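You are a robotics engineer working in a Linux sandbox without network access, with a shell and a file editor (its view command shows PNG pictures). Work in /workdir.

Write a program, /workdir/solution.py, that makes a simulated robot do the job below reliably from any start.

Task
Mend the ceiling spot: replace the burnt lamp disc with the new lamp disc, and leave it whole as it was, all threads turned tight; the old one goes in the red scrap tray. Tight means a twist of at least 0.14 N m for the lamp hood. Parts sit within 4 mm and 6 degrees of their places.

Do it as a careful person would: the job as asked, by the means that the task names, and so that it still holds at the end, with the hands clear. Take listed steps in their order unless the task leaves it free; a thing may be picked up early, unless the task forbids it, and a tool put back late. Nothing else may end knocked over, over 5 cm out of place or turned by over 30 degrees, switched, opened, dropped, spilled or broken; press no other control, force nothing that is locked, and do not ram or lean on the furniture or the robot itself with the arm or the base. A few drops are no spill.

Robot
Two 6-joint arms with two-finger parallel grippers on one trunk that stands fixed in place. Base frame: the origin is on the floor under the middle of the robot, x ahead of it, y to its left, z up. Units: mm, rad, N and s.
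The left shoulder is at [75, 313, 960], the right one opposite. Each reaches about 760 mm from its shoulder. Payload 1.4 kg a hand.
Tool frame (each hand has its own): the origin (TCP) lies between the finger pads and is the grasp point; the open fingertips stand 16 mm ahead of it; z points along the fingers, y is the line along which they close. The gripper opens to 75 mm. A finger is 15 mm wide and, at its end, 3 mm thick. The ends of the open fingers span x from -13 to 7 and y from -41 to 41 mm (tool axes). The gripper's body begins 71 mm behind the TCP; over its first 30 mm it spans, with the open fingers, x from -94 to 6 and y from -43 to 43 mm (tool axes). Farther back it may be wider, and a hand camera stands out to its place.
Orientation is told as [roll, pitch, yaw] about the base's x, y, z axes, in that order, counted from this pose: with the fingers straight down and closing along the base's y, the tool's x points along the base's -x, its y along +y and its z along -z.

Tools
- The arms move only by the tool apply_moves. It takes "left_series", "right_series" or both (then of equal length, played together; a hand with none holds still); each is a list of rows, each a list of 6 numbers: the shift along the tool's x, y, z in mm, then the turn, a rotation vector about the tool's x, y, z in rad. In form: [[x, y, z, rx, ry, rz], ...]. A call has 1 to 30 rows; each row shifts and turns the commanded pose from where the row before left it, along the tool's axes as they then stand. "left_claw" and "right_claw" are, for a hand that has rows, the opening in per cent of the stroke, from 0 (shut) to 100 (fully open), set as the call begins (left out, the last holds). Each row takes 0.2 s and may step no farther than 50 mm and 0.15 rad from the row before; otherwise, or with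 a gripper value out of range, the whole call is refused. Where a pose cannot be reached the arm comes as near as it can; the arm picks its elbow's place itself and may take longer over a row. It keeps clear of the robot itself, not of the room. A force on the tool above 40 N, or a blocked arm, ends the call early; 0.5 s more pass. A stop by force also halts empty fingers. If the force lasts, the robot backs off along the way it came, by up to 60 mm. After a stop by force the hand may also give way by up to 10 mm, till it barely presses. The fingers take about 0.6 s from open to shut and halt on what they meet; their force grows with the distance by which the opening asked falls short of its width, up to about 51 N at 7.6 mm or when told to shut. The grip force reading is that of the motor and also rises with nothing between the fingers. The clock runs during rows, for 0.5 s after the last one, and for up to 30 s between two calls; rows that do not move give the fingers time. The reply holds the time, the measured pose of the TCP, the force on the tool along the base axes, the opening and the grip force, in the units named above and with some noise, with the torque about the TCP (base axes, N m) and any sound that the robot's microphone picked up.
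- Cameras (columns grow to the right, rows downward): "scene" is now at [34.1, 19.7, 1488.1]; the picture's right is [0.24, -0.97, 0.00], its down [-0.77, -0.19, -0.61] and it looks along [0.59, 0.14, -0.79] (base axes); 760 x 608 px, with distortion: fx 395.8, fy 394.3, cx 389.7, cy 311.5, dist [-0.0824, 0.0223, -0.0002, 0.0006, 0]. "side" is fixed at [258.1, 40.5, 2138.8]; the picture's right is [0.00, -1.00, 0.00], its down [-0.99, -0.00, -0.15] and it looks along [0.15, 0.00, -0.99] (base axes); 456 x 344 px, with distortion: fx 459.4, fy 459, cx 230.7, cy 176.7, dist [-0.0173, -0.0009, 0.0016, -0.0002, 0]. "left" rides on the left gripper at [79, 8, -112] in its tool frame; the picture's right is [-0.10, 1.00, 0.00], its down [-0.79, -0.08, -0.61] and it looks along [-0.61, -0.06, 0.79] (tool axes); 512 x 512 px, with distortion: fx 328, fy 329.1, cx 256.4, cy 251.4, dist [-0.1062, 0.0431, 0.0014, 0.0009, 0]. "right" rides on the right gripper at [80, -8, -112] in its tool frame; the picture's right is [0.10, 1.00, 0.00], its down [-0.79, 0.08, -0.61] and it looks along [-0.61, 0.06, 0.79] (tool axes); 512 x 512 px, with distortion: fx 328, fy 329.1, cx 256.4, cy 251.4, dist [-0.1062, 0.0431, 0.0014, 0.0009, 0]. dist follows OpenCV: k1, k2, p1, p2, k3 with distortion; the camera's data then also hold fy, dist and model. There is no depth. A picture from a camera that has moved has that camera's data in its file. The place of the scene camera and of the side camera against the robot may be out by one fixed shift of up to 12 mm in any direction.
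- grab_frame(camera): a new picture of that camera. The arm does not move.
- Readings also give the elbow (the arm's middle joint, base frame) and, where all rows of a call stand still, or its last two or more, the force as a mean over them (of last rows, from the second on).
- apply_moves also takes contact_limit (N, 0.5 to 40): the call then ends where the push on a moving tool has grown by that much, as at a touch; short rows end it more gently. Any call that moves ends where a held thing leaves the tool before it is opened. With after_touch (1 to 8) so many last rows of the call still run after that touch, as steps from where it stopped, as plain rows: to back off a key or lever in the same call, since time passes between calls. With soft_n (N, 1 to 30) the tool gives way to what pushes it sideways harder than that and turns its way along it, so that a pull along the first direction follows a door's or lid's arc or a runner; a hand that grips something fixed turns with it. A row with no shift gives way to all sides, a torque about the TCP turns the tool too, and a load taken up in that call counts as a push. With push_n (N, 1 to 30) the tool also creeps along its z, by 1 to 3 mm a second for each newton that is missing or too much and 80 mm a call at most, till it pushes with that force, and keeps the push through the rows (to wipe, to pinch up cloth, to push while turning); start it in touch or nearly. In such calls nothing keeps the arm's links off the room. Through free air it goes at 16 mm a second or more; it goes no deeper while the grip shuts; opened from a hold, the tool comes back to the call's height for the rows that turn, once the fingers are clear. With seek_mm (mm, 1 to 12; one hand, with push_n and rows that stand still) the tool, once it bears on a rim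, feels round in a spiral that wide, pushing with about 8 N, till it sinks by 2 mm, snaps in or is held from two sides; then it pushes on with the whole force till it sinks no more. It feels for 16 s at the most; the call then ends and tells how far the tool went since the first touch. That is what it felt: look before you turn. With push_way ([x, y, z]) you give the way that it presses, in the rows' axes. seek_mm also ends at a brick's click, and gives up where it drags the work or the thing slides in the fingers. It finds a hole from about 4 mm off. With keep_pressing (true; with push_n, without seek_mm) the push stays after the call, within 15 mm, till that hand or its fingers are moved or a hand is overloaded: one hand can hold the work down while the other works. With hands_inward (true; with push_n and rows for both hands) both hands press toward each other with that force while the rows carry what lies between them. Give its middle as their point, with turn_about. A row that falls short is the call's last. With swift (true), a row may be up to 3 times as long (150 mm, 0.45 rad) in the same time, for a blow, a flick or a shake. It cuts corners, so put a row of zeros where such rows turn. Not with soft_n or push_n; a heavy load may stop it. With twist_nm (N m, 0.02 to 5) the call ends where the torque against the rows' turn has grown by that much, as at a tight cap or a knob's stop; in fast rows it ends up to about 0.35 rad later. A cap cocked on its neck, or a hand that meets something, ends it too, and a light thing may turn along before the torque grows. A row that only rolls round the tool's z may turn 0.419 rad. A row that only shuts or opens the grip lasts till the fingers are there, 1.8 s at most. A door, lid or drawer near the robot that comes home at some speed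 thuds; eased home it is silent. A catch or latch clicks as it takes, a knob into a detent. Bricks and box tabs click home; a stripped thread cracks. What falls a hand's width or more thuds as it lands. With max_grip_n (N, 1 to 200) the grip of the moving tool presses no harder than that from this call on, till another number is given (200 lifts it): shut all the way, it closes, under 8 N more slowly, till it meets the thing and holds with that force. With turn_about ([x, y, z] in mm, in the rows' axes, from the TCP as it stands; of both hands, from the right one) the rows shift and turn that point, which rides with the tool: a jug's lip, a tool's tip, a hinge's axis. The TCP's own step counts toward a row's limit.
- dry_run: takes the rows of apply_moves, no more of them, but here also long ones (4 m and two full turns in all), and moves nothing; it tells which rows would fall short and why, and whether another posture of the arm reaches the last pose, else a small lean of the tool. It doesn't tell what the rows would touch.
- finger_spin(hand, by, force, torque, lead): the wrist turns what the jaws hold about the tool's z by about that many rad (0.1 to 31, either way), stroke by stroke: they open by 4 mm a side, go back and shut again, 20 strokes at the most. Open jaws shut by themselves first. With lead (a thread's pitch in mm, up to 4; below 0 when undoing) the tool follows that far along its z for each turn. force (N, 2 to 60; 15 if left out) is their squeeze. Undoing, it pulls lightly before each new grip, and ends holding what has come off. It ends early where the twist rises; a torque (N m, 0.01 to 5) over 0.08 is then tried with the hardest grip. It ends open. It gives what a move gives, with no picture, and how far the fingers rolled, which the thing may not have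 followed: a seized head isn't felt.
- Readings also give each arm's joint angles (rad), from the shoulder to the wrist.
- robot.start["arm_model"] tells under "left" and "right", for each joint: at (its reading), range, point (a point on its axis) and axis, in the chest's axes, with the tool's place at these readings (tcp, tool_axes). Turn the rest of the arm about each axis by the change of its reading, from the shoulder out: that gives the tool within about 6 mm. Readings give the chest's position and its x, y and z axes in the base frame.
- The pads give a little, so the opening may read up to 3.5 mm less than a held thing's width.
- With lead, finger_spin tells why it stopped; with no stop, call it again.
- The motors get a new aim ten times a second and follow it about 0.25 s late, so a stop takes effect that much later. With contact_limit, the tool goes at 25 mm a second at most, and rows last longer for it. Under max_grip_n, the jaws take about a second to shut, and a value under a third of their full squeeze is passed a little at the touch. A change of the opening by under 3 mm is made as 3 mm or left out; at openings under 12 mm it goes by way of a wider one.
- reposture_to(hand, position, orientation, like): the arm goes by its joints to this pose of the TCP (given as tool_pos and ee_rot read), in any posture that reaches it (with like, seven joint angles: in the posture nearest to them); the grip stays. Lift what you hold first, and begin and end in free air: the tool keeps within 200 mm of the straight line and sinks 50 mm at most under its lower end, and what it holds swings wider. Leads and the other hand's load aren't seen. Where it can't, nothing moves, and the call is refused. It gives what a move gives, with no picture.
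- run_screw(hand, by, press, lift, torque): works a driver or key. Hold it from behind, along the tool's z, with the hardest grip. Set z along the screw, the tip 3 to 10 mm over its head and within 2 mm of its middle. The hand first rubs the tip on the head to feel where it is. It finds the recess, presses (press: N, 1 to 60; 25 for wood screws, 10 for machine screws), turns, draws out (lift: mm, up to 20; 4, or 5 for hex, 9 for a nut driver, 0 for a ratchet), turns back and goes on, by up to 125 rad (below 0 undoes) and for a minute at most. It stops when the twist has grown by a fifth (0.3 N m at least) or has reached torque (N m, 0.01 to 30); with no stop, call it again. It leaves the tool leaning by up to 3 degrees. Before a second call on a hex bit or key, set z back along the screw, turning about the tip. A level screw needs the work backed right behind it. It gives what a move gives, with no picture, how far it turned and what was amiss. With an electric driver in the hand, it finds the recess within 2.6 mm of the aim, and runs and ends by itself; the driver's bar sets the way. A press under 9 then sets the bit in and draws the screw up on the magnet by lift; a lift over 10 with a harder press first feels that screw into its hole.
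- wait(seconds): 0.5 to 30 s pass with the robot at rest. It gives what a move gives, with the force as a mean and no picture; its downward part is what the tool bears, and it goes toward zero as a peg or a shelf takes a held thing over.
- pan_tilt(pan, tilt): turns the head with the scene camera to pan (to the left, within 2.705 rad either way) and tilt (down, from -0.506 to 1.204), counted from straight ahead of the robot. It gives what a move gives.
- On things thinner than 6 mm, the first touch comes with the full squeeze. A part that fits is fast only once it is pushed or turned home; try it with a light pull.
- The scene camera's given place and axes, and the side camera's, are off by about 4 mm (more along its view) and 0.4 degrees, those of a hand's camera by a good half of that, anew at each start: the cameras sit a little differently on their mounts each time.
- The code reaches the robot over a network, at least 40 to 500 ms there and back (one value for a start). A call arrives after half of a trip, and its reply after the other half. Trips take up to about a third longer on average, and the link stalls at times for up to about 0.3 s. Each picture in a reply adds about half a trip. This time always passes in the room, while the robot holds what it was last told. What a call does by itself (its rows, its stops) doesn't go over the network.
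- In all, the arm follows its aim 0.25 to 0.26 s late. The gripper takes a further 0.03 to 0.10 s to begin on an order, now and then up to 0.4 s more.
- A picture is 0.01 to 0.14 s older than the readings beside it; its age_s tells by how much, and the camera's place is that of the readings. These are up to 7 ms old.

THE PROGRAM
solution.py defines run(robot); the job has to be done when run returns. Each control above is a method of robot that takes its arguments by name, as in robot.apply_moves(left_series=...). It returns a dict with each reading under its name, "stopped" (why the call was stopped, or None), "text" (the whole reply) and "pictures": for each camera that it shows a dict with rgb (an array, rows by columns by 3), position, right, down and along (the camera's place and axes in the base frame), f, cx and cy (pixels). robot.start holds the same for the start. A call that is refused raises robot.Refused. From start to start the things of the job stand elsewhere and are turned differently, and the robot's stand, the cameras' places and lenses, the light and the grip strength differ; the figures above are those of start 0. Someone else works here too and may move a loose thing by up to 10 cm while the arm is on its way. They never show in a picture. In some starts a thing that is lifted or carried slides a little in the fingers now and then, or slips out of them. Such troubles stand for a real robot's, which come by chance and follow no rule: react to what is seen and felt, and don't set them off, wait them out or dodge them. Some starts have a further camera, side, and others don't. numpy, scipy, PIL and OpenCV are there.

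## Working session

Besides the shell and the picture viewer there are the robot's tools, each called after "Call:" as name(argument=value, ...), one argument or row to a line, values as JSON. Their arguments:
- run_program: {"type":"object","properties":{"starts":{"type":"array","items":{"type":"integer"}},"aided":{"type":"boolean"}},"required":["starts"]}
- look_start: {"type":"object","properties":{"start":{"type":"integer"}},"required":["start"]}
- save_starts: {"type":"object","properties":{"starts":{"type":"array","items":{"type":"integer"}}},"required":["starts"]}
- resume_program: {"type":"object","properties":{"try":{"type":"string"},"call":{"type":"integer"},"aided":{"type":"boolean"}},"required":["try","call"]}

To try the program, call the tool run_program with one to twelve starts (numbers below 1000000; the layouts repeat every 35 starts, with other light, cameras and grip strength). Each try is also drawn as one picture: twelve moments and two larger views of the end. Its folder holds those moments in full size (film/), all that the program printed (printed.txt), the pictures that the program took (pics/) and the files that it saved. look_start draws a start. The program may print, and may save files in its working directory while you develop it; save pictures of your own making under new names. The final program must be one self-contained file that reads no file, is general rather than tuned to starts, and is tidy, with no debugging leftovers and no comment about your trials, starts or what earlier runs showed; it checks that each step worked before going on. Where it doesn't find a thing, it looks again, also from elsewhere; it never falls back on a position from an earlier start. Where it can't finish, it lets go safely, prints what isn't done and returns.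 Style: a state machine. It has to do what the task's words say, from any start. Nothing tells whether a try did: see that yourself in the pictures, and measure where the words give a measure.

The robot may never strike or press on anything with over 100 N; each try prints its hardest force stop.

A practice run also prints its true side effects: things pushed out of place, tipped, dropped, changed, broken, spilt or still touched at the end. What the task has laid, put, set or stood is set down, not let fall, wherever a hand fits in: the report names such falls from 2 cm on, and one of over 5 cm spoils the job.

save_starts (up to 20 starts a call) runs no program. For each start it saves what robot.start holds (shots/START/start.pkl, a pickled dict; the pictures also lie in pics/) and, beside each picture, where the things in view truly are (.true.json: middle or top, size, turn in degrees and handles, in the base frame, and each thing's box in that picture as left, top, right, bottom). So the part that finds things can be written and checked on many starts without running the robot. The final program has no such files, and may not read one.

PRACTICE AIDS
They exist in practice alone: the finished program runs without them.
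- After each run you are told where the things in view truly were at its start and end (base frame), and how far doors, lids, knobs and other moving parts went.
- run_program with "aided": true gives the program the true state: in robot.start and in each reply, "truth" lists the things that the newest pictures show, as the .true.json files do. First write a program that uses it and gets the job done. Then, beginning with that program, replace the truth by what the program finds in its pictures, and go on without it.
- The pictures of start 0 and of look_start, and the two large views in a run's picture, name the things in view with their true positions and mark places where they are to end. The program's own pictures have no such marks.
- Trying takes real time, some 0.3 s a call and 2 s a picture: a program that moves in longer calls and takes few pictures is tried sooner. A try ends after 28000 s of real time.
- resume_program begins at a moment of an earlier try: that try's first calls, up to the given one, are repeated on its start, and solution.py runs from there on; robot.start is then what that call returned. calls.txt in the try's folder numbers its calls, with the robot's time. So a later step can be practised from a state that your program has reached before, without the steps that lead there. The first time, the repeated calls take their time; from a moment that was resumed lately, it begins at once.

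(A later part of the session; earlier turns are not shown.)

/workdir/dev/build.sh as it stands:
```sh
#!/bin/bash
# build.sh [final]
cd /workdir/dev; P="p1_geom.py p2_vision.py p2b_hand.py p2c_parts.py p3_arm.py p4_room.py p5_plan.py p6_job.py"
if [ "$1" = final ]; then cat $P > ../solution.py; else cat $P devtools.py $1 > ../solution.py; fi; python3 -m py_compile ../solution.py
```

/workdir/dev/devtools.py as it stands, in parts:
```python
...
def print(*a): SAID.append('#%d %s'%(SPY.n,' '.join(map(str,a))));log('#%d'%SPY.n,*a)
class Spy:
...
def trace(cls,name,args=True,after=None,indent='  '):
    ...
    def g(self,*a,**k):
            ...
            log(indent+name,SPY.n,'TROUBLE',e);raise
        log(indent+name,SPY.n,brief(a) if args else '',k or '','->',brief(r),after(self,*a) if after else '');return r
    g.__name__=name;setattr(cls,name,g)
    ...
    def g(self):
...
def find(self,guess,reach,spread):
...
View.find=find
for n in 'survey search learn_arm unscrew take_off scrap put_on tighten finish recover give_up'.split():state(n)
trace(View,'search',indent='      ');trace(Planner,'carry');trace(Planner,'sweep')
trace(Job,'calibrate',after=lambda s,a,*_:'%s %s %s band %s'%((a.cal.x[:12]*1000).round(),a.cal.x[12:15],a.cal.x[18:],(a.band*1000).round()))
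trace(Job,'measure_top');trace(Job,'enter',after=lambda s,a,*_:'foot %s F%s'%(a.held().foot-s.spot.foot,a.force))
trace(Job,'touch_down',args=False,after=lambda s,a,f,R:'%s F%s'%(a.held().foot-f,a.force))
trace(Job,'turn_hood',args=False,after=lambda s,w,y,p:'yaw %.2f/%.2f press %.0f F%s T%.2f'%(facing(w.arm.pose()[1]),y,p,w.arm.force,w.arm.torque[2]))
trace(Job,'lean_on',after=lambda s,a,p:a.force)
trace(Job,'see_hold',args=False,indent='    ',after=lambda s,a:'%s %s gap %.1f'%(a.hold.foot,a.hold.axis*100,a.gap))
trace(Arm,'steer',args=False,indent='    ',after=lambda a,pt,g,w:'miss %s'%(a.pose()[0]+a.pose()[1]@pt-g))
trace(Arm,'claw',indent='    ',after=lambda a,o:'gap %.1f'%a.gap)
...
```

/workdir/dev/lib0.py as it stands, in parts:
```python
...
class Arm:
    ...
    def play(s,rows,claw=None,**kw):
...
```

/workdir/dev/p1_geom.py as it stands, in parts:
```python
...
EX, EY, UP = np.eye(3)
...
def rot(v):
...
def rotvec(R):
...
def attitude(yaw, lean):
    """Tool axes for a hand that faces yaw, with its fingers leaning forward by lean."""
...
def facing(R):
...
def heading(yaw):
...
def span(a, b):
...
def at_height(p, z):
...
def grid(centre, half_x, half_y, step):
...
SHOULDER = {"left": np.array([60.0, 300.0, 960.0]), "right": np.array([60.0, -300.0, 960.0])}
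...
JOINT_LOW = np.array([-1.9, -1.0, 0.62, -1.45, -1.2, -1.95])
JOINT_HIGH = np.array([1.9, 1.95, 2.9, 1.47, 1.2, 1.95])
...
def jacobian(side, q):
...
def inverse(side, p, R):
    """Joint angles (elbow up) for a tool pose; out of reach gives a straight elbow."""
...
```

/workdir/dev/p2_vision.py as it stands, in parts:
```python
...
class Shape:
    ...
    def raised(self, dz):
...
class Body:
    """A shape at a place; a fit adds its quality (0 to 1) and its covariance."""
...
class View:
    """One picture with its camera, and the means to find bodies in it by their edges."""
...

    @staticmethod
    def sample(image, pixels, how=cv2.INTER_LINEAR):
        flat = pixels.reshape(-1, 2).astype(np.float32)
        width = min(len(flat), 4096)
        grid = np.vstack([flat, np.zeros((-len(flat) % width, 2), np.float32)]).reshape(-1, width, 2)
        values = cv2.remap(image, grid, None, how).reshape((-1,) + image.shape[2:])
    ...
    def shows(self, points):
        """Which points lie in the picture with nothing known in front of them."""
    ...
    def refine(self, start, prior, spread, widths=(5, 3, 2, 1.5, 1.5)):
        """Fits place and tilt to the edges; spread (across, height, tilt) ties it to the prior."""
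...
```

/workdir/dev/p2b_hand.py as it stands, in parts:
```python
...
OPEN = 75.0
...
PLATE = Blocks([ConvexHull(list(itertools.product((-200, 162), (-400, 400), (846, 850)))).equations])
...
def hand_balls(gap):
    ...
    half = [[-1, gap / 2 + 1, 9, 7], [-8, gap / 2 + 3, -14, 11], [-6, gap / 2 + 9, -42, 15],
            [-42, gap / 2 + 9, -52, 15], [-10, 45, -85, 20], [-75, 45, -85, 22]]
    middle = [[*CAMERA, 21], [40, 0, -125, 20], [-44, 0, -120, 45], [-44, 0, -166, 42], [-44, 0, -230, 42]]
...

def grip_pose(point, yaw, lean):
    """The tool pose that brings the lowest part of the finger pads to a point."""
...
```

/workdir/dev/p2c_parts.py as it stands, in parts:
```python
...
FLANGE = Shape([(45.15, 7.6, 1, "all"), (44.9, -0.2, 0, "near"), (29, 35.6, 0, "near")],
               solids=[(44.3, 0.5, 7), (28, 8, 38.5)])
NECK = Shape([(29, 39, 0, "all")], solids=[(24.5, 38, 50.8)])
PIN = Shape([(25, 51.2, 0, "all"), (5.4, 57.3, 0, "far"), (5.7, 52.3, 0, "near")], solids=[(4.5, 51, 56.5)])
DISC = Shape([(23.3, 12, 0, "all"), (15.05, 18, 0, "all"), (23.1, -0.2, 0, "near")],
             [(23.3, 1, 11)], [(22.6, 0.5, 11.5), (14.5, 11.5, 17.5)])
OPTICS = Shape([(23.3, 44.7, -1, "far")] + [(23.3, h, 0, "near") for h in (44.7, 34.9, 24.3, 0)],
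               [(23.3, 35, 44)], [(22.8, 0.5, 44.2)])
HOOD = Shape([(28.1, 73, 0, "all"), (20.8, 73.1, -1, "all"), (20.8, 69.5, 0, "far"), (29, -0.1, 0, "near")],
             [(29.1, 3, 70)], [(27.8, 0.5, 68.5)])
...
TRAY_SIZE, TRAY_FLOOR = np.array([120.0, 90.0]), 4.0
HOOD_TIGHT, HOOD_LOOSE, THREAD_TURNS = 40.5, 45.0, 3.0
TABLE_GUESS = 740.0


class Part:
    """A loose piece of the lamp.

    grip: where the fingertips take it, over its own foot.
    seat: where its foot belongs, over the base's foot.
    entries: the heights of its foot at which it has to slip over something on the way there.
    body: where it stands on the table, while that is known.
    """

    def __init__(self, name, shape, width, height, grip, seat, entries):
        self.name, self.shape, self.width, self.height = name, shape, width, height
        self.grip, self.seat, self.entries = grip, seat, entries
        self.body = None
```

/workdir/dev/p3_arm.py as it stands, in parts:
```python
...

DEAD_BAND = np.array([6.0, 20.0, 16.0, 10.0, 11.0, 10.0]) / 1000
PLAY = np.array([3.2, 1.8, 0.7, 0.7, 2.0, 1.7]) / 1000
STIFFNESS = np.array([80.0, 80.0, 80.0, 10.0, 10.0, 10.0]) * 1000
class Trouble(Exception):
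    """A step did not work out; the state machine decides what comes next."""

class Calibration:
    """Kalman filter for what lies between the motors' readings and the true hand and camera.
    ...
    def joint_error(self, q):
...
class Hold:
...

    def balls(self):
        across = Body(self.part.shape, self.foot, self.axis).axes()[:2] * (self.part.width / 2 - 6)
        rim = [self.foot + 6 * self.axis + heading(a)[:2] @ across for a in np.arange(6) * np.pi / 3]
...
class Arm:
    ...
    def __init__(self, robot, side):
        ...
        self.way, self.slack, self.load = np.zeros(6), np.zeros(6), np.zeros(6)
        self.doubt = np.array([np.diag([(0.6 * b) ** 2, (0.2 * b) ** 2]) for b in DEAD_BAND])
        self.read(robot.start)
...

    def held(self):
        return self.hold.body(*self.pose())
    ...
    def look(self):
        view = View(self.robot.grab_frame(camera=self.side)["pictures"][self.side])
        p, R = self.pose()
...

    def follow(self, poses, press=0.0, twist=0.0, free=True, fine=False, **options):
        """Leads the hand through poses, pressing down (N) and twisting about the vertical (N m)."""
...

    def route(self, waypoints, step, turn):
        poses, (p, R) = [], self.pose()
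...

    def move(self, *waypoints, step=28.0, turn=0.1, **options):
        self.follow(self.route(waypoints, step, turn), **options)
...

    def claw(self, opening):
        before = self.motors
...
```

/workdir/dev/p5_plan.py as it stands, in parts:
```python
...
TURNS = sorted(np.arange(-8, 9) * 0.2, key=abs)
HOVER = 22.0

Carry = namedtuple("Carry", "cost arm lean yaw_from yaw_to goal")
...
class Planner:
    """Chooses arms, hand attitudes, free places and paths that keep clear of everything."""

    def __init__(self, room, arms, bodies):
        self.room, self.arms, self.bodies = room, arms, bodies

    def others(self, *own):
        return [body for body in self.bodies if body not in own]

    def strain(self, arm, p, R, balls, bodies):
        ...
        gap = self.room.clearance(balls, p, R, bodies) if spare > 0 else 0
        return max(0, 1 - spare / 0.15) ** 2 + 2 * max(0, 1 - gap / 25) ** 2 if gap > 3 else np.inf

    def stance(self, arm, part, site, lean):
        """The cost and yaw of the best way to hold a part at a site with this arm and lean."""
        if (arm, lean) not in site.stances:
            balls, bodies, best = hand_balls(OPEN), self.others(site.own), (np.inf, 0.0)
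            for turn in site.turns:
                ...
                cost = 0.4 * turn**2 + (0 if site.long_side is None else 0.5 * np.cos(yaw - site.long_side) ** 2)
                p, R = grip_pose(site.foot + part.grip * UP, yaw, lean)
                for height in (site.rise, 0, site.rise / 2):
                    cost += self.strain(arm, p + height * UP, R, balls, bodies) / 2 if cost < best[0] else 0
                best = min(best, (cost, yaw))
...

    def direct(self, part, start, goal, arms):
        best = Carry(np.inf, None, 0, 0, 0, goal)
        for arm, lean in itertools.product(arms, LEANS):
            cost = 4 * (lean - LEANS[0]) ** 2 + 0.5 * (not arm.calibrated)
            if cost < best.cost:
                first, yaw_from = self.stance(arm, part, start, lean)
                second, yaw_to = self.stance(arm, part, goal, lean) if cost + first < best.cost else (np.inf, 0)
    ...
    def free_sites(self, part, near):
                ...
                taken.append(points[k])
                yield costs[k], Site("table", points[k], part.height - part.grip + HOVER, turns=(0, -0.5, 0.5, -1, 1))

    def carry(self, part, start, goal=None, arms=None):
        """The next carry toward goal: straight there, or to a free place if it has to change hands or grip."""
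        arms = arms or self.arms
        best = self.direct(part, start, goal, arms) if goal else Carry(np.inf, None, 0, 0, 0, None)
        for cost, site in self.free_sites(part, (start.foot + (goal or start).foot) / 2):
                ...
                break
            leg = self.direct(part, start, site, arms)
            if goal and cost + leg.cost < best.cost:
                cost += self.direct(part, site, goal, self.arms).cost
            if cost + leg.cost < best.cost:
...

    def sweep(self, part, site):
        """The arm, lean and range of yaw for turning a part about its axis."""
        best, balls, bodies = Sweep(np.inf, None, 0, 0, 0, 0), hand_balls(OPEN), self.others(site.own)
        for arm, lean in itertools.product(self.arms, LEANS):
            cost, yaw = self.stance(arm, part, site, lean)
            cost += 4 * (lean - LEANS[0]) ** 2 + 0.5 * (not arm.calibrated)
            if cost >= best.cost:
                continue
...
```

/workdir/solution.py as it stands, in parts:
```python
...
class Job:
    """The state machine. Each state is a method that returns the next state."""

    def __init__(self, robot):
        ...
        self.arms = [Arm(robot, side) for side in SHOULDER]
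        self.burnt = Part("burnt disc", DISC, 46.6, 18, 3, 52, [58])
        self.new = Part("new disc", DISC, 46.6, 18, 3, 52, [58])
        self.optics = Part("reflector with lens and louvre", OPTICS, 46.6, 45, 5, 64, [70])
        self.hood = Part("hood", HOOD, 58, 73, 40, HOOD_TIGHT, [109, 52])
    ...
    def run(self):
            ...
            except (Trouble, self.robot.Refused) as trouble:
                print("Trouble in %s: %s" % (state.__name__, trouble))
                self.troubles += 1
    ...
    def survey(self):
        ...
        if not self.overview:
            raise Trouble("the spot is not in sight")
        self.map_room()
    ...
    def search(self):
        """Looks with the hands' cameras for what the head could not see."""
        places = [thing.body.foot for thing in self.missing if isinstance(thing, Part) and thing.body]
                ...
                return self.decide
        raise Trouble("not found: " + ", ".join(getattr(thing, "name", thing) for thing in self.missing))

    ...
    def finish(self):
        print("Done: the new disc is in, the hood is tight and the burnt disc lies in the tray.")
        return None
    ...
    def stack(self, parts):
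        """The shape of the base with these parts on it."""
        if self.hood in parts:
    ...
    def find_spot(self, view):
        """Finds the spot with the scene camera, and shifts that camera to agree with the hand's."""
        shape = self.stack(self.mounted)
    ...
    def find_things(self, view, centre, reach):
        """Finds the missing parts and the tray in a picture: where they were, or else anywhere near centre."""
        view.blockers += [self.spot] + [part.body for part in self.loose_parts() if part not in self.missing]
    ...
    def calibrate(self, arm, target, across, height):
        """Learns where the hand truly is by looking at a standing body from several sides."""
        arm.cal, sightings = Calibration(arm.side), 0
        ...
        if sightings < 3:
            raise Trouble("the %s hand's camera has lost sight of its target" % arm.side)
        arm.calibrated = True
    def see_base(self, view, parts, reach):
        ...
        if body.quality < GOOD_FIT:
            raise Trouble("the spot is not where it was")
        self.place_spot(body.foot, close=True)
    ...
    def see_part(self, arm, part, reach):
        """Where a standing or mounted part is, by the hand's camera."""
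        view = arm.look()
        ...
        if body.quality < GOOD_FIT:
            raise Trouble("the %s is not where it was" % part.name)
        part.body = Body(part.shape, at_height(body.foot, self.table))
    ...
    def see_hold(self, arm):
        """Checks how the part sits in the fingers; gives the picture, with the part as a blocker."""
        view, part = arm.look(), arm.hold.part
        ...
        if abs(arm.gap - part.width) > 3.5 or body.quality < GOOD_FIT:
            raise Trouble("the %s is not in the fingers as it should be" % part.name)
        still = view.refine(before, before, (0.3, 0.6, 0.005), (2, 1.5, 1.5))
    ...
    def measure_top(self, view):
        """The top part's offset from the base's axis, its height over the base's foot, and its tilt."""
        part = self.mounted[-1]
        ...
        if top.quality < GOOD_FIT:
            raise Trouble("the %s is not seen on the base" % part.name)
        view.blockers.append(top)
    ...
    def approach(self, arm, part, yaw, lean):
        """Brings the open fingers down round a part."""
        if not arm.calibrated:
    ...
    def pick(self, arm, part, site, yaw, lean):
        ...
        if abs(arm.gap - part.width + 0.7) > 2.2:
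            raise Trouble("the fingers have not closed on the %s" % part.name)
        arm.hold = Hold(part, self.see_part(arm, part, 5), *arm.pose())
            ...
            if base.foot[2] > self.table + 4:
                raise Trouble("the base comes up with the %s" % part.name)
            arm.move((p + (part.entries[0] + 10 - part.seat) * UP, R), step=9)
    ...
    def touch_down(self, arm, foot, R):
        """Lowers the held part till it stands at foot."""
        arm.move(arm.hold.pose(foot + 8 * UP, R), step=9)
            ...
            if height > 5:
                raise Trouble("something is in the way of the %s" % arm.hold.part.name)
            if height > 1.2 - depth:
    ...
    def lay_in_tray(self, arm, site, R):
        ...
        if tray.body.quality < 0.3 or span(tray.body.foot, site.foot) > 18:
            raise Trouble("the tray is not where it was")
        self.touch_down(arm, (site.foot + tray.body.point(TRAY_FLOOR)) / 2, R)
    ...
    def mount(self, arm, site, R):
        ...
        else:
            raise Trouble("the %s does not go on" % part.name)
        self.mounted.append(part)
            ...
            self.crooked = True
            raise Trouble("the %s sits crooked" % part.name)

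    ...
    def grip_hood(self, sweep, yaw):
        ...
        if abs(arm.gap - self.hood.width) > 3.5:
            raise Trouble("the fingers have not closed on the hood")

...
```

```bash
cd /workdir/dev; mkdir -p old/c3; cp p*.py devtools.py old/c3/; rm -f p2b_tmp.py p2c_tmp.py
python3 - <<'EOF'
import re
s=open('p3_arm.py').read()
s=s.replace("DEAD_BAND = np.array([6.0, 20.0, 16.0, 10.0, 11.0, 10.0]) / 1000\n","DEAD_BAND = np.array([5.0, 22.0, 14.0, 14.0, 11.0, 11.0]) / 1000\nDRIFT = np.array([0.6, 1.5, 2.0, 2.0, 0.8, 0.8]) / 1000\n")
s=s.replace("(0.6 * b) ** 2, (0.2 * b) ** 2","(0.3 * b) ** 2, (0.25 * b) ** 2")
a=s.index("    def follow(");b=s.index("    def route(")
s=s[:a]+'''    def follow(self, poses, press=0.0, touching=False):
        """Leads the hand through poses, pressing down (N). Each joint is aimed ahead by its friction and play."""
        before, lag = self.motors, self.aim - self.motors - self.load
        motors, slack, way, run, aims = before, self.slack, self.way, np.zeros(6), []
        for p, R in poses:
            q = inverse(self.side, p - self.shift, R)
            if (q < JOINT_LOW - 0.09).any() or (q > JOINT_HIGH + 0.06).any():
                raise Trouble("a pose is out of the %s arm's reach" % self.side)
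            step = q - self.cal.joint_error(q) - motors - slack
            moving = np.abs(step) > LEAST_STEP
            run = np.where(moving & (np.sign(step) != way), 0, run) + moving * np.abs(step)
            way = np.where(moving, np.sign(step), way)
            motors = np.where(moving, motors + slack + step + PLAY * way, motors)
            slack = np.where(moving, -PLAY * way, slack)
            lag = np.where(moving, way * self.band, lag)
            load = -press * jacobian(self.side, q)[2] / STIFFNESS
            aims.append(motors + lag + load)
        self.way, self.load = way, load
        stopped = self.send(aims + aims[-1:])
        self.slack = np.where(run > 0.02, slack, np.clip(self.slack + before - self.motors, -PLAY, PLAY))
        if stopped:
            raise Trouble("the %s arm was stopped: %s" % (self.side, stopped))
        self.doubt[:, 0, 0] += DRIFT**2 * (1 + 12 * min(np.abs(self.motors - before).max(), 1.0))
        if not press and (not touching or abs(self.pose()[0][2] - p[2]) < 2.0):
            self.learn_friction(run > 0.5 * self.band + 0.002, aims[-1] - aims[max(-len(aims), -2)])

    def learn_friction(self, moved, speed):
        """Updates, for joints that ran, where the command truly lies and how far they trail it."""
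        self.aim = self.aim.copy()
        for i in np.flatnonzero(moved):
            h, P = np.array([1.0, self.way[i]]), self.doubt[i]
            surprise = self.aim[i] - self.motors[i] - self.way[i] * self.band[i]
            gain = P @ h / (h @ P @ h + (0.15 * DEAD_BAND[i]) ** 2 + (0.15 * speed[i]) ** 2)
            self.aim[i] -= gain[0] * surprise
            self.band[i] = np.clip(self.band[i] + gain[1] * surprise, 0.4 * DEAD_BAND[i], 2 * DEAD_BAND[i])
            self.doubt[i] = P - np.outer(gain, h @ P)

'''+s[b:]
s=s.replace("PLAY = np","LEAST_STEP = np.array([1.0, 1.0, 1.0, 2.0, 2.0, 4.0]) / 1000\nPLAY = np")
a=s.index("    def move(");b=s.index("    def claw(")
s=s[:a]+'''    def move(self, *waypoints, step=28.0, turn=0.1, touching=False):
        self.follow(eased([self.pose()] + self.route(waypoints, step, turn)), touching=touching)

    def rise(self, height, step=12.0):
        p, R = self.pose()
        self.move((p + height * UP, R), step=step)

    def glide(self, point, goal, touching=False):
        """Lowers a point of the tool's frame to a goal, sideways first. The hand turns with the arm's swing,
        so that the joints which would only make tiny steps stay still."""
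        p, R = self.pose()
        now = p + R @ point
        R = rot(UP * (self.bearing(goal) - self.bearing(now))) @ R
        early = at_height(goal, now[2] + (goal[2] - now[2]) * 0.4)
        step = max(3.0, (now[2] - goal[2]) / 4)
        self.follow(self.route([(early - R @ point, R), (goal - R @ point, R)], step, 0.1), touching=touching)

'''+s[b:]
s=s.replace('''    def held(self):''','''    def place(self, point):
        p, R = self.pose()
        return p + R @ point

    def held(self):''')
s=s.replace('''class Calibration:''','''def eased(poses):
    """The poses after the first, with the last step split so that the arm slows down before it stops."""
    (p, R), (end_p, end_R) = poses[-2:]
    turn = rotvec(end_R @ R.T)
    shares = (0.55, 0.85) if np.linalg.norm(end_p - p) > 6 or np.linalg.norm(turn) > 0.03 else ()
    return poses[1:-1] + [(p + k * (end_p - p), rot(k * turn) @ R) for k in shares] + poses[-1:]


class Calibration:''')
s=s.replace('''    def balls(self):
        across''','''    def lean(self):
        return float(np.arctan2(-self.axis[0], -self.axis[2]))

    def balls(self):
        across''')
open('p3_arm.py','w').write(s)

s=open('p2b_hand.py').read()
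s=s.replace("[-10, 45, -85, 20], [-75, 45, -85, 22]]","[-10, 50, -85, 20], [-75, 50, -85, 22]]")
a=s.index("def grip_pose")
s=s[:a]+'''def pad_tip(lean):
    """The lowest part of the finger pads, in the tool's frame."""
    return np.array([np.interp(lean, (-0.6, 0, 0.6), (-6, -1, 4)), 0, 15.5])


def grip_pose(point, yaw, lean):
    R = attitude(yaw, lean)
    return point - R @ pad_tip(lean), R


'''
open('p2b_hand.py','w').write(s)

s=open('p2c_parts.py').read()
a=s.index("class Part")
s=s[:a]+'''class Part:
    """A loose piece of the lamp.

    grip: where the fingertips take it, over its own foot.
    seat: where its foot belongs, over the base's foot.
    entry: the height of its foot at which it begins to slip over what is under it.
    stops: heights between these two at which its place is checked on the way down.
    body: where it was last seen on the table.
    """

    def __init__(self, name, shape, width, height, grip, seat, entry, stops=()):
        self.name, self.shape, self.width, self.height = name, shape, width, height
        self.grip, self.seat, self.entry, self.stops = grip, seat, entry, stops
        self.body = None

    def headroom(self):
        """How far the hand has to rise from its grip to be well clear of the part."""
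        return self.height - self.grip + HOVER


'''
s=s.replace("TABLE_GUESS = 740.0\n","TABLE_GUESS = 740.0\nHOVER = 22.0\n")
open('p2c_parts.py','w').write(s)

s=open('p5_plan.py').read()
s=s.replace("HOVER = 22.0\n","")
s=s.replace('''    """Chooses arms, hand attitudes, free places and paths that keep clear of everything."""

    def __init__(self, room, arms, bodies):
        self.room, self.arms, self.bodies = room, arms, bodies
''','''    """Chooses arms, hand attitudes, free places and paths that keep clear of everything.

    mishaps: (arm, position, orientation) where a step went wrong; such poses are shunned.
    """

    def __init__(self, room, arms, bodies, mishaps):
        self.room, self.arms, self.bodies, self.mishaps = room, arms, bodies, mishaps
''')
s=s.replace('''        return max(0, 1 - spare / 0.15) ** 2 + 2 * max(0, 1 - gap / 25) ** 2 if gap > 3 else np.inf
''','''        return max(0, 1 - spare / 0.15) ** 2 + 2 * max(0, 1 - gap / 25) ** 2 if gap > 3 else np.inf

    def dislike(self, arm, p, R):
        return sum(np.exp(-(span(p, at) / 60) ** 2 - np.sum(rotvec(R @ turned.T) ** 2) / 0.25**2)
                   for who, at, turned in self.mishaps if who is arm)
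''')
s=s.replace('''                p, R = grip_pose(site.foot + part.grip * UP, yaw, lean)
                for height''','''                p, R = grip_pose(site.foot + part.grip * UP, yaw, lean)
                cost += self.dislike(arm, p, R)
                for height''')
s=s.replace('''            cost = 4 * (lean - LEANS[0]) ** 2 + 0.5 * (not arm.calibrated)
            if cost < best.cost:
                first''','''            cost = self.effort(arm, lean) + (60 * max(0, lean - 0.55) ** 2 if goal.kind == "base" else 0)
            if cost < best.cost:
                first''')
s=s.replace("            cost += 4 * (lean - LEANS[0]) ** 2 + 0.5 * (not arm.calibrated)\n","            cost += self.effort(arm, lean)\n")
s=s.replace('''    def direct(self''','''    @staticmethod
    def effort(arm, lean):
        return 4 * (lean - LEANS[0]) ** 2 + 0.5 * (not arm.calibrated)

    def direct(self''')
s=s.replace("part.height - part.grip + HOVER","part.headroom()")
s=s.replace('''    def sweep(self, part, site):''','''    def resting_place(self, arm):
        """A free site for the part that an arm holds, and the hand's orientation there."""
        part, lean, best = arm.hold.part, arm.hold.lean(), (np.inf, None, 0.0)
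        for cost, site in self.free_sites(part, self.bodies[0].foot):
            if cost >= best[0]:
                break
            strain, yaw = self.stance(arm, part, site, lean)
            if cost + strain < best[0]:
                best = (cost + strain, site, yaw)
        if best[1] is None:
            raise Trouble("there is no free place for the %s" % part.name)
        return best[1], attitude(best[2], lean)

    def sweep(self, part, site):''')
s=s.replace('''    def carry(self, part, start, goal=None, arms=None):''','''    def carry(self, part, start, goal=None):''').replace('''        arms = arms or self.arms
        best = self.direct(part, start, goal, arms) if''','''        best = self.direct(part, start, goal) if''').replace("self.direct(part, start, site, arms)","self.direct(part, start, site)").replace("self.direct(part, site, goal, self.arms)","self.direct(part, site, goal)").replace("def direct(self, part, start, goal, arms):","def direct(self, part, start, goal):").replace("itertools.product(arms, LEANS):\n            cost = self.effort","itertools.product(self.arms, LEANS):\n            cost = self.effort")
open('p5_plan.py','w').write(s)
EOF
cat > p6_job.py <<'EOF'
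# ---------------------------------------------------------------- the job

PARK_YAW = {"left": 0.45, "right": 0.0}
HEAD_POSES = ((0.15, 1.0), (0.7, 0.9), (-0.45, 0.9))
TOUR = ((0, 0.3), (0, 0.05), (-0.9, 0.1), (-0.8, 0.5), (-0.4, 0.7), (0, 0.55), (0.4, 0.7), (0.8, 0.5), (0.9, 0.1))
NUDGES = ((0, 0), (0, 0), (-1.2, 0), (1.2, 0), (0, 1.2), (0, -1.2), (-2.4, 0), (2.4, 0))
GOOD_FIT = 0.45
LIGHT_PRESS, FIRM_PRESS = 10.0, 25.0
TIGHT_TWIST, LEAST_TWIST = 0.25, 0.17
MOST_TROUBLES = 14


class Job:
    """The state machine. Each state is a method that returns the next state."""

    def __init__(self, robot):
        self.robot = robot
        self.arms = [Arm(robot, side) for side in SHOULDER]
        self.burnt = Part("burnt disc", DISC, 46.6, 18, 3, 52, 58)
        self.new = Part("new disc", DISC, 46.6, 18, 3, 52, 58)
        self.optics = Part("reflector with lens and louvre", OPTICS, 46.6, 45, 5, 64, 70)
        self.hood = Part("hood", HOOD, 58, 73, 40, HOOD_TIGHT, 109, (97, 76, 57))
        self.mounted = [self.burnt, self.optics, self.hood]
        self.wanted = [self.new, self.optics, self.hood]
        self.thread, self.tight, self.scrapped, self.crooked = THREAD, False, False, False
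        self.table, self.scene_shift, self.seen_close = TABLE_GUESS, np.zeros(3), False
        self.spot = self.tray = self.overview = self.planner = None
        self.missing, self.false_leads, self.mishaps, self.troubles = set(), [], [], 0

    def run(self):
        state = self.survey
        while state:
            try:
                state = state()
            except (Trouble, self.robot.Refused) as trouble:
                print("Trouble in %s: %s" % (state.__name__, trouble))
                self.troubles += 1
                state = self.recover if self.troubles < MOST_TROUBLES else self.give_up

    # ------------------------------------------------------------ states

    def survey(self):
        """Takes the arms out of the head's view and finds everything anew."""
        self.park()
        self.overview = None
        self.missing = {"spot", "tray", *self.loose_parts()}
        for pan, tilt in HEAD_POSES:
            self.robot.pan_tilt(pan=pan, tilt=tilt)
            view = View(self.robot.grab_frame(camera="scene")["pictures"]["scene"])
            view.eye += self.scene_shift
            view.blockers.append(PLATE)
            if "spot" in self.missing and self.find_spot(view):
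                self.overview = view
            if self.overview:
                self.find_things(view, np.array([430, 60, self.table]), 430)
            if not self.missing:
                break
        if not self.overview:
            raise Trouble("the spot is not in sight")
        self.map_room()
        return self.decide

    def decide(self):
        if any(arm.hold for arm in self.arms):
            return self.put_aside
        if not any(arm.calibrated for arm in self.arms):
            return self.learn_arm
        if self.missing:
            return self.search
        if self.crooked or self.mounted != self.wanted[:len(self.mounted)]:
            return self.unscrew if self.thread > 0 else self.take_off
        if not self.scrapped:
            return self.scrap
        if self.mounted != self.wanted:
            return self.put_on
        return self.finish if self.tight else self.tighten

    def learn_arm(self):
        arm = self.planner.sweep(self.hood, self.site_of(self.hood)).arm
        self.calibrate(arm, self.spot, 12, 4)
        self.table = arm.cal.x[20]
        self.place_spot(arm.cal.x[18:], close=True)
        return self.survey

    def search(self):
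        """Looks with the hands' cameras for what the head could not see."""
        places = [thing.body.foot for thing in self.missing if isinstance(thing, Part) and thing.body]
        places += [self.spot.foot] + list(grid(np.array([400, 60, self.table]), 150, 200, 150).reshape(-1, 3))
        for place in places:
            arm = min(self.arms, key=lambda a: span(place, SHOULDER[a.side]) - 100 * a.calibrated)
            poses = (self.planner.vantage(arm, place, turn, lean, (300, 360))
                     for lean in (0.1, 0.35, -0.2, 0.6) for turn in (0, 0.7, -0.7))
            pose = next((pose for pose in poses if pose), None)
            if pose:
                self.park(but=arm)
                self.travel(arm, pose)
                view = arm.look()
                view.blockers.append(PLATE)
                self.find_things(view, place, 190)
                self.map_room()
            if not self.missing:
                self.park()
                return self.decide
        raise Trouble("not found: " + ", ".join(getattr(thing, "name", thing) for thing in self.missing))

    def unscrew(self):
        sweep = self.reach_hood()
        self.tight, stiff = False, True
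        while self.thread > -0.7:
            yaw = self.grip_hood(sweep, sweep.low)
            if stiff:
                self.turn_hood(sweep, min(0.55, sweep.high - yaw), self.firm_press(sweep.arm))
                stiff = False
            self.turn_hood(sweep, sweep.high - facing(sweep.arm.pose()[1]), LIGHT_PRESS)
            self.release_hood(sweep)
        self.set_thread(0)
        self.withdraw(sweep)
        return self.survey

    def take_off(self):
        part = self.mounted[-1]
        self.carry(part, self.tray_site() if part is self.burnt else None)
        return self.survey

    def scrap(self):
        self.carry(self.burnt, self.tray_site())
        return self.survey

    def put_on(self):
        part = self.wanted[len(self.mounted)]
        self.carry(part, self.base_site(part))
        return self.survey

    def tighten(self):
        """Runs the hood down under a light press, and pulls it tight in short turns under a firm one."""
        sweep = self.reach_hood()
        arm, idle, firm = sweep.arm, [], []
        while not self.tight and self.thread < THREAD + 2.5 * np.pi:
            room = self.grip_hood(sweep, sweep.high) - sweep.low
            free_run = min(THREAD - 1.3 - self.thread, room)
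            if free_run > 0.2 and not firm:
                idle.append(self.turn_hood(sweep, -free_run, LIGHT_PRESS))
                room -= free_run
                if idle[-1] > self.running_twist(idle[:-1]) + 0.13:
                    firm.append(idle.pop())
            press = self.firm_press(arm) if room > 0.1 else 0
            while room > 0.1 and not self.tight:
                firm.append(self.turn_hood(sweep, -0.11, press))
                room -= 0.11
                self.tight = self.feels_tight(np.array(firm) - self.running_twist(idle))
            self.release_hood(sweep)
        self.withdraw(sweep)
        pulled, self.tight = self.tight, False
        _, height, tilt = self.measure_top(arm.look())
        if not pulled or height > HOOD_TIGHT + 2.2 or tilt > 0.07:
            self.crooked = True
            raise Trouble("the hood has not screwed down tight")
        self.tight = True
        self.set_thread(THREAD)
        return self.survey

    def put_aside(self):
        for arm in self.arms:
            if arm.hold:
                self.set_down(arm, *self.planner.resting_place(arm))
        return self.survey

    def finish(self):
        print("Done: the new disc is in, the hood is tight and the burnt disc lies in the tray.")
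        return None

    def recover(self):
        """Takes the hands up from whatever they were at, and notes a part that has been lost."""
        for arm in self.arms:
            if arm.pose()[0][2] > self.table + 230 and not arm.hold:
                continue
            self.mishaps.append((arm, *arm.pose()))
            arm.follow([arm.pose()] * 3, touching=True)
            if arm.hold and abs(arm.gap - arm.hold.part.width) > 5:
                arm.hold.part.body = Body(arm.hold.part.shape, at_height(arm.held().foot, self.table))
                arm.hold = None
            if arm.hold and arm.hold.part in self.mounted:
                self.put_back(arm)
            if not arm.hold:
                arm.claw(OPEN)
            self.lift_clear(arm)
        return self.survey

    def give_up(self):
        for step in (self.recover, self.put_aside, self.lower_holds, self.park):
            try:
                if self.planner:
                    step()
            except (Trouble, self.robot.Refused) as trouble:
                print("Trouble while letting go: %s" % trouble)
        open_steps = [] if self.scrapped else ["the burnt disc is not in the tray"]
        open_steps += ["the %s is not in place" % part.name for part in self.wanted if part not in self.mounted]
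        open_steps += ["the top part sits crooked"] * self.crooked + ["the hood is not tightened"] * (not self.tight)
        print("Not done: " + "; ".join(open_steps or ["the last look at the table"]))
        return None

    # ------------------------------------------------------------ what is where

    def loose_parts(self):
        away = self.mounted + [arm.hold.part for arm in self.arms if arm.hold] + [self.burnt] * self.scrapped
        return [part for part in (self.hood, self.optics, self.new, self.burnt) if part not in away]

    def stack(self, parts):
        """The shape of the base with these parts on it."""
        if self.hood in parts:
            return FLANGE + HOOD.raised(self.hood.seat)
        return sum((part.shape.raised(part.seat) for part in parts), FLANGE + NECK) if parts else FLANGE + NECK + PIN

    def set_thread(self, angle):
        self.thread = angle
        self.hood.seat = float(np.interp(angle, (0, THREAD), (HOOD_LOOSE, HOOD_TIGHT)))

    def place_spot(self, foot, close=False):
        self.spot = Body(self.stack(self.mounted), at_height(foot, self.table))
        self.seen_close = close
        if self.planner:
            self.planner.bodies[0] = self.spot

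    def find_spot(self, view):
        """Finds the spot with the scene camera, and shifts that camera to agree with the hand's."""
        shape = self.stack(self.mounted)
        body = self.spot and view.find(Body(shape, self.spot.foot), 22, (15, 3, 0.01))
        if body and body.quality > 0.55 and self.seen_close:
            view.eye += self.spot.foot - body.foot
            self.scene_shift += self.spot.foot - body.foot
            body = self.spot
        elif not body or body.quality <= 0.55:
            body = view.search(shape, np.array([430, 60, self.table]), 430, lambda v, b: is_white(v, b, 38, 7.6))
            if not body or body.quality < 0.5:
                return False
        self.place_spot(body.foot)
        self.missing.discard("spot")
        return True

    def find_things(self, view, centre, reach):
        """Finds the missing parts and the tray in a picture: where they were, or else anywhere near centre."""
        view.blockers += [self.spot] + [part.body for part in self.loose_parts() if part not in self.missing]
        for anywhere, part in itertools.product((False, True), self.loose_parts()):
            body = None
            if part in self.missing and anywhere:
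                body = view.search(part.shape, centre, reach, lambda v, b: self.looks_like(part, v, b))
            elif part in self.missing and part.body:
                body = view.find(Body(part.shape, part.body.foot), 10, (8, 3, 0.01))
            if body and body.quality > GOOD_FIT and self.looks_like(part, view, body):
                part.body = Body(part.shape, at_height(body.foot, self.table))
                view.blockers.append(part.body)
                self.missing.discard(part)
        if "tray" in self.missing:
            tray = Tray(view, centre, reach - 70)
            if tray.body.quality > 0.6:
                self.tray = tray
                self.missing.discard("tray")

    def looks_like(self, part, view, body):
        if sum(span(body.foot, lead) < 15 for lead in self.false_leads) > 1:
            return False
        if part is self.new:
            return is_white(view, body, 19, 12)
        return view.shows(body.point(part.height)[None])[0]

    def map_room(self):
        bodies = [self.spot] + [part.body for part in self.loose_parts() if part not in self.missing]
        bodies += [] if "tray" in self.missing else [self.tray.body]
        self.planner = Planner(Room(self.overview, self.spot.foot, bodies), self.arms, bodies, self.mishaps)

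    def base_site(self, part):
        return Site("base", self.spot.point(part.seat), max(part.headroom(), part.entry + HOVER - part.seat), self.spot)

    def tray_site(self):
        return Site("tray", self.tray.body.point(TRAY_FLOOR), 45, self.tray.body, self.tray.yaw)

    def site_of(self, part):
        return self.base_site(part) if part in self.mounted else Site("table", part.body.foot, part.headroom(), part.body)

    # ------------------------------------------------------------ looking closely

    def calibrate(self, arm, target, across, height):
        """Learns where the hand truly is by looking at a standing body from several sides."""
        arm.cal, sightings = Calibration(arm.side), 0
        arm.cal.set_target(target.foot, across, height)
        for turn, lean in TOUR:
            pose = self.planner.vantage(arm, target.point(target.shape.solids[-1][2] / 2), turn, lean)
            if pose:
                self.travel(arm, pose)
                view = arm.look()
                view.blockers += self.planner.others(target) + [PLATE]
                body = view.find(Body(target.shape, arm.cal.x[18:]), 20 if sightings else 45, (20, 20, 0.08))
                sightings += body.quality > 0.5 and arm.cal.observe(arm.joints(), view.eye, body)
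        if sightings < 3:
            raise Trouble("the %s hand's camera has lost sight of its target" % arm.side)
        arm.calibrated = True

    def see_base(self, view, parts, reach):
        body = view.find(Body(self.stack(parts), self.spot.foot), reach, (reach, 3, 0.006))
        if body.quality < GOOD_FIT:
            raise Trouble("the spot is not where it was")
        self.place_spot(body.foot, close=True)
        return body

    def see_top(self, view):
        """The top part of the spot on its own, however it sits."""
        part = self.mounted[-1]
        top = view.find(Body(part.shape, self.spot.point(part.seat)), 10, (5, 5, 0.08))
        if top.quality < GOOD_FIT:
            raise Trouble("the %s is not seen on the base" % part.name)
        view.blockers.append(top)
        return top

    def measure_top(self, view):
        """The top part's offset from the base's axis, its height over the base's foot, and its tilt."""
        top = self.see_top(view)
        base = self.see_base(view, self.mounted[:-1], 6)
        height = (top.foot - base.foot) @ base.axis
        return span(top.foot, base.point(height)), height, np.linalg.norm(np.cross(top.axis, base.axis))

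    def see_part(self, arm, part, reach):
        """Where a standing or mounted part is, by the hand's camera."""
        view = arm.look()
        if part in self.mounted:
            base = self.see_base(view, self.mounted[:len(self.mounted) - self.crooked], reach)
            return self.see_top(view) if self.crooked else Body(part.shape, base.point(part.seat), base.axis)
        body = view.find(part.body, reach, (reach, 3, 0.006))
        if body.quality < GOOD_FIT:
            self.false_leads.append(part.body.foot)
            raise Trouble("the %s is not where it was" % part.name)
        part.body.foot = at_height(body.foot, self.table)
        return body

    def see_hold(self, arm):
        """Checks how the part sits in the fingers; gives the picture, with the part as a blocker."""
        view, part = arm.look(), arm.hold.part
        before = arm.held()
        body = view.find(before, 10, (5, 5, 0.06))
        if abs(arm.gap - part.width) > 3.5 or body.quality < GOOD_FIT:
            raise Trouble("the %s is not in the fingers as it should be" % part.name)
        still = view.refine(before, before, (0.2, 0.3, 0.003), (2, 1.5, 1.5))
        if still.quality > body.quality - 0.06:
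            body = still
        arm.hold = Hold(part, body, *arm.pose())
        view.blockers.append(body)
        return view

    # ------------------------------------------------------------ moving and carrying

    def travel(self, arm, pose):
        arm.move(*self.planner.path(arm, *pose))

    def park(self, but=None):
        for arm in self.arms:
            yaw = PARK_YAW[arm.side]
            R = attitude(yaw, arm.hold.lean() if arm.hold else 0.1)
            places = [SHOULDER[arm.side] + out * heading(yaw) + up * UP for out in (210, 270, 330) for up in (45, 0)]
            p = next((p for p in places if arm.margin(p, R) > 0), places[0])
            if arm is not but and np.linalg.norm(arm.pose()[0] - p) > 25:
                waypoints = self.planner.path(arm, p, R) if self.planner else [(p, R)]
                arm.move(*waypoints, step=28 if arm.hold else 42, turn=0.13)

    def lift_clear(self, arm):
        """Rises straight up, as far as the arm reaches, till hand and load are over the spot's top."""
        p, R = arm.pose()
        lowest = min(p[2] - 18, arm.held().foot[2] if arm.hold else np.inf)
        heights = [h for h in np.arange(10, self.table + 135 - lowest, 10) if arm.margin(p + h * UP, R) > -0.03]
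        if heights:
            arm.rise(heights[-1], step=8)

    def approach(self, arm, part, yaw, lean):
        """Brings the open fingers down round a part."""
        if not arm.calibrated:
            target = self.spot if part in self.mounted else part.body
            self.calibrate(arm, target, 8, 3)
            arm.shift = target.foot - arm.cal.x[18:]
        if arm.gap < OPEN - 3:
            arm.claw(OPEN)
        self.travel(arm, grip_pose(self.site_of(part).foot + (part.height + HOVER) * UP, yaw, lean))
        body = self.see_part(arm, part, 22)
        arm.move(*[grip_pose(body.foot + h * UP, yaw, lean) for h in (part.height + 6, part.grip + 9)], step=9)
        for _ in range(6):
            goal = self.see_part(arm, part, 8).point(part.grip)
            miss = arm.place(pad_tip(lean)) - goal
            if -1.2 < miss[2] < 2.2 + (part is self.hood) * 3 and np.hypot(*miss[:2]) < 2.5:
                return
            if miss[2] < 5:
                arm.rise(10)
            arm.glide(pad_tip(lean), goal + 0.5 * UP)
        raise Trouble("the fingers do not settle round the %s" % part.name)

    def carry(self, part, goal):
        start = self.site_of(part)
        plan = self.planner.carry(part, start, goal)
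        self.pick(plan.arm, part, plan.yaw_from, plan.lean)
        deliver = {"table": self.set_down, "tray": self.lay_in_tray, "base": self.mount}[plan.goal.kind]
        deliver(plan.arm, plan.goal, attitude(plan.yaw_to, plan.lean))

    def pick(self, arm, part, yaw, lean):
        self.approach(arm, part, yaw, lean)
        arm.claw(0)
        if abs(arm.gap - part.width + 0.7) > 2.2:
            raise Trouble("the fingers have not closed on the %s" % part.name)
        arm.hold = Hold(part, self.see_part(arm, part, 5), *arm.pose())
        p, R = arm.pose()
        if part not in self.mounted:
            self.planner.bodies.remove(part.body)
            arm.move((p + 25 * UP, R), step=8)
            return
        arm.move((p + 10 * UP, R), step=4)
        base = self.see_hold(arm).find(Body(self.stack(self.mounted[:-1]), self.spot.point(4)), 8, (5, 8, 0.03))
        if base.foot[2] > self.table + 4:
            self.set_thread(np.pi if part is self.hood else 0)
            raise Trouble("the base comes up with the %s" % part.name)
        arm.move((p + (part.entry + 10 - part.seat) * UP, R), step=9)
        self.mounted.pop()
        self.crooked = False
        self.place_spot(self.spot.foot, self.seen_close)

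    def touch_down(self, arm, foot):
        """Lowers the held part till it stands at foot."""
        for depth in (2.5, 6, 10):
            arm.glide(arm.hold.foot, foot - depth * UP, touching=True)
            height = arm.held().foot[2] - foot[2]
            if height > 5 and depth > 3:
                raise Trouble("something is in the way of the %s" % arm.hold.part.name)
            if 5 > height > 1.2 - depth:
                break

    def let_go(self, arm, opening, rise):
        arm.hold = None
        arm.claw(opening)
        arm.rise(rise)

    def put_back(self, arm):
        self.touch_down(arm, at_height(arm.held().foot, self.table + arm.hold.part.seat))
        arm.hold = None

    def lower_holds(self):
        """The last way to let go: straight down till the part rests on something."""
        for arm in self.arms:
            while arm.hold:
                goal = arm.held().foot - 14 * UP
                arm.glide(arm.hold.foot, goal, touching=True)
                if arm.held().foot[2] > goal[2] + 8:
                    self.let_go(arm, OPEN, arm.hold.part.headroom())

    def set_down(self, arm, site, R):
        part = arm.hold.part
        self.travel(arm, arm.hold.pose(site.foot + 25 * UP, R))
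        self.see_hold(arm)
        arm.move(arm.hold.pose(site.foot + 9 * UP, R), step=8)
        self.touch_down(arm, at_height(arm.held().foot, self.table))
        part.body = Body(part.shape, at_height(arm.held().foot, self.table))
        self.planner.bodies.append(part.body)
        self.let_go(arm, OPEN, site.rise)

    def lay_in_tray(self, arm, site, R):
        self.travel(arm, arm.hold.pose(site.foot + site.rise * UP, R))
        tray = Tray(self.see_hold(arm), self.tray.body.foot, 30)
        if tray.body.quality < 0.3 or span(tray.body.foot, site.foot) > 18:
            raise Trouble("the tray is not where it was")
        foot = (site.foot + tray.body.point(TRAY_FLOOR)) / 2
        arm.move(arm.hold.pose(foot + 9 * UP, R), step=9)
        self.touch_down(arm, foot)
        self.burnt.body = Body(DISC, arm.held().foot)
        self.let_go(arm, self.burnt.width + 9, site.rise)
        body = arm.look().find(self.burnt.body, 8, (5, 3, 0.05))
        self.scrapped = body.quality > GOOD_FIT and Tray.inset(body.foot - tray.body.foot, tray.yaw) > 22

    def mount(self, arm, site, R):
        """Puts the held part on the base; where it lands high, lifts it and tries a little aside."""
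        part = arm.hold.part
        self.travel(arm, arm.hold.pose(self.spot.point(part.entry + HOVER), R))
        self.see_base(self.see_hold(arm), self.mounted, 22)
        for nudge in NUDGES:
            if self.slip_on(arm, R, nudge):
                break
            arm.rise(self.table + part.entry + 14 - arm.held().foot[2], step=7)
        else:
            raise Trouble("the %s does not go on" % part.name)
        self.mounted.append(part)
        self.crooked = True
        self.let_go(arm, OPEN, part.headroom())
        offset, height, tilt = self.measure_top(arm.look())
        self.crooked = bool(offset > 3 or abs(height - part.seat) > 2.5 or tilt > 0.08)
        if self.crooked:
            raise Trouble("the %s sits crooked" % part.name)

    def slip_on(self, arm, R, nudge):
        """Lowers the held part by sight, on a slant, so that no joint turns back. Tells whether it got home."""
        part, bearing = arm.hold.part, arm.bearing(self.spot.foot)
        out, across = heading(bearing), heading(bearing + np.pi / 2)
        arm.move(arm.hold.pose(self.spot.point(part.entry + HOVER) + 7 * across, R), step=7)
        stages = [(part.entry + 13, 3.5), (part.entry + 4.5, 0.7)] + [(h, 0) for h in (*part.stops, part.seat - 1.5)]
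        for height, slant in stages:
            for deeper in (0, 2):
                base = self.see_base(self.see_hold(arm), self.mounted, 6)
                goal = base.point(height - deeper) + nudge[0] * out + (nudge[1] + slant) * across
                arm.glide(arm.hold.foot, goal, touching=height < part.entry)
                if height > part.entry or arm.held().foot[2] - base.foot[2] < height + 4.3:
                    break
            else:
                return False
        return True

    # ------------------------------------------------------------ the hood's thread

    def reach_hood(self):
        sweep = self.planner.sweep(self.hood, self.site_of(self.hood))
        self.approach(sweep.arm, self.hood, sweep.yaw, sweep.lean)
        return sweep

    def swing_to(self, sweep, yaw):
        """Takes the open hand round the hood's axis till it faces yaw."""
        start, point = facing(sweep.arm.pose()[1]), self.spot.point(self.hood.seat + self.hood.grip)
        yaws = np.linspace(start, yaw, int(abs(yaw - start) / 0.12) + 2)
        sweep.arm.follow(eased([grip_pose(point, a, sweep.lean) for a in yaws]))

    def grip_hood(self, sweep, yaw):
        """Shuts the fingers on the hood with the hand facing yaw; gives the yaw reached."""
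        arm, tip = sweep.arm, pad_tip(sweep.lean)
        self.swing_to(sweep, yaw)
        for _ in range(2):
            goal = self.see_part(arm, self.hood, 8).point(self.hood.grip)
            if span(arm.place(tip), goal) < 2:
                break
            arm.glide(tip, goal)
        arm.claw(0)
        if abs(arm.gap - self.hood.width) > 3.5:
            raise Trouble("the fingers have not closed on the hood")
        return facing(arm.pose()[1])

    @staticmethod
    def firm_press(arm):
        """Presses the held hood down so that the table holds the base; gives the force that the arm allows."""
        arm.follow([arm.pose()] * 2, press=14)
        return min(FIRM_PRESS, 14 + 32 - np.linalg.norm(arm.force))

    def turn_hood(self, sweep, angle, press):
        """Turns the held hood anticlockwise by angle while pressing down; gives the twist at the end."""
        arm, (p, R) = sweep.arm, sweep.arm.pose()
        turns = [rot(UP * a) for a in np.r_[0, np.linspace(0, angle, int(abs(angle) / 0.12) + 2)]]
        try:
            arm.follow(eased([(self.spot.foot + turn @ (p - self.spot.foot), turn @ R) for turn in turns]), press=press)
        finally:
            self.set_thread(self.thread - (facing(arm.pose()[1]) - facing(R)) * (0.96 if angle > 0 else 1))
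        return float(arm.torque[2])

    @staticmethod
    def running_twist(readings):
        return float(np.median([0.05] + readings))

    def feels_tight(self, twists):
        """The twist has risen well over what is asked, or has stayed over it while the base turns along."""
        risen = len(twists) > 1 and twists[-1] > TIGHT_TWIST and twists[-2] > 0.1
        return bool(risen or len(twists) > 5 and np.median(twists[-6:]) > LEAST_TWIST)

    @staticmethod
    def release_hood(sweep):
        sweep.arm.follow([sweep.arm.pose()] * 2, touching=True)
        sweep.arm.claw(OPEN)

    def withdraw(self, sweep):
        self.swing_to(sweep, sweep.yaw)
        sweep.arm.rise(self.hood.headroom())


def run(robot):
    Job(robot).run()
EOF
sed -i 's/HOOD_TIGHT, HOOD_LOOSE, THREAD_TURNS = 40.5, 45.0, 3.0/HOOD_TIGHT, HOOD_LOOSE, THREAD = 40.5, 45.0, 3 * 2 * np.pi/' p2c_parts.py; cat p2c_parts.py | sed -n 14,20p
```

```text
TRAY_SIZE, TRAY_FLOOR = np.array([120.0, 90.0]), 4.0
HOOD_TIGHT, HOOD_LOOSE, THREAD = 40.5, 45.0, 3 * 2 * np.pi
TABLE_GUESS = 740.0
HOVER = 22.0


class Part:
```

```bash
cd /workdir/dev; python3 - <<'EOF'
s=open('p6_job.py').read()
s=s.replace("""        self.crooked = False
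        self.place_spot(self.spot.foot, self.seen_close)
""","""        self.crooked = False
        self.set_thread(0)
        self.place_spot(self.spot.foot, self.seen_close)
""")
open('p6_job.py','w').write(s)
s=open('devtools.py').read()
s=s.replace("trace(Job,'enter',after","trace(Job,'slip_on',after")
s=s.replace("after=lambda s,a,f,R:'%s F%s'%(a.held().foot-f,a.force)","after=lambda s,a,f:'%s F%s'%(a.held().foot-f,a.force)")
s=s.replace("after=lambda s,w,y,p:'yaw %.2f/%.2f press %.0f F%s T%.2f'%(facing(w.arm.pose()[1]),y,p,w.arm.force,w.arm.torque[2]))","after=lambda s,w,y,p:'yaw %.2f by %.2f press %.0f F%s turns %.2f'%(facing(w.arm.pose()[1]),y,p,w.arm.force,s.thread/2/np.pi))")
s=s.replace("trace(Job,'lean_on',after=lambda s,a,p:a.force)\n","")
s=s.replace("trace(Arm,'steer',args=False,indent='    ',after=lambda a,pt,g,w:'miss %s'%(a.pose()[0]+a.pose()[1]@pt-g))","""def gl(a,pt,g):
    m=a.place(pt)-g;b=a.bearing(g);return '%s z%.1f miss r%.1f t%.1f z%.1f'%(sys._getframe(2).f_code.co_name,g[2]-740,m@heading(b),m@heading(b+np.pi/2),m[2])
trace(Arm,'glide',args=False,indent='    ',after=gl)""")
s=s.replace("put_on tighten finish","put_on tighten put_aside finish")
s=s.replace("k or '','->'","'->'")
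open('devtools.py','w').write(s)
EOF
./build.sh; python3 -m pyflakes ../solution.py 2>/dev/null | head; python3 ../summ2.py | head -40
```

```text
Traceback (most recent call last):
  File "/workdir/dev/../summ2.py", line 8, in <module>
    s=pickle.load(open(f'shots/{i}/start.pkl','rb'))
                  ~~~~^^^^^^^^^^^^^^^^^^^^^^^^^^^^^
FileNotFoundError: [Errno 2] No such file or directory: 'shots/0/start.pkl'
```

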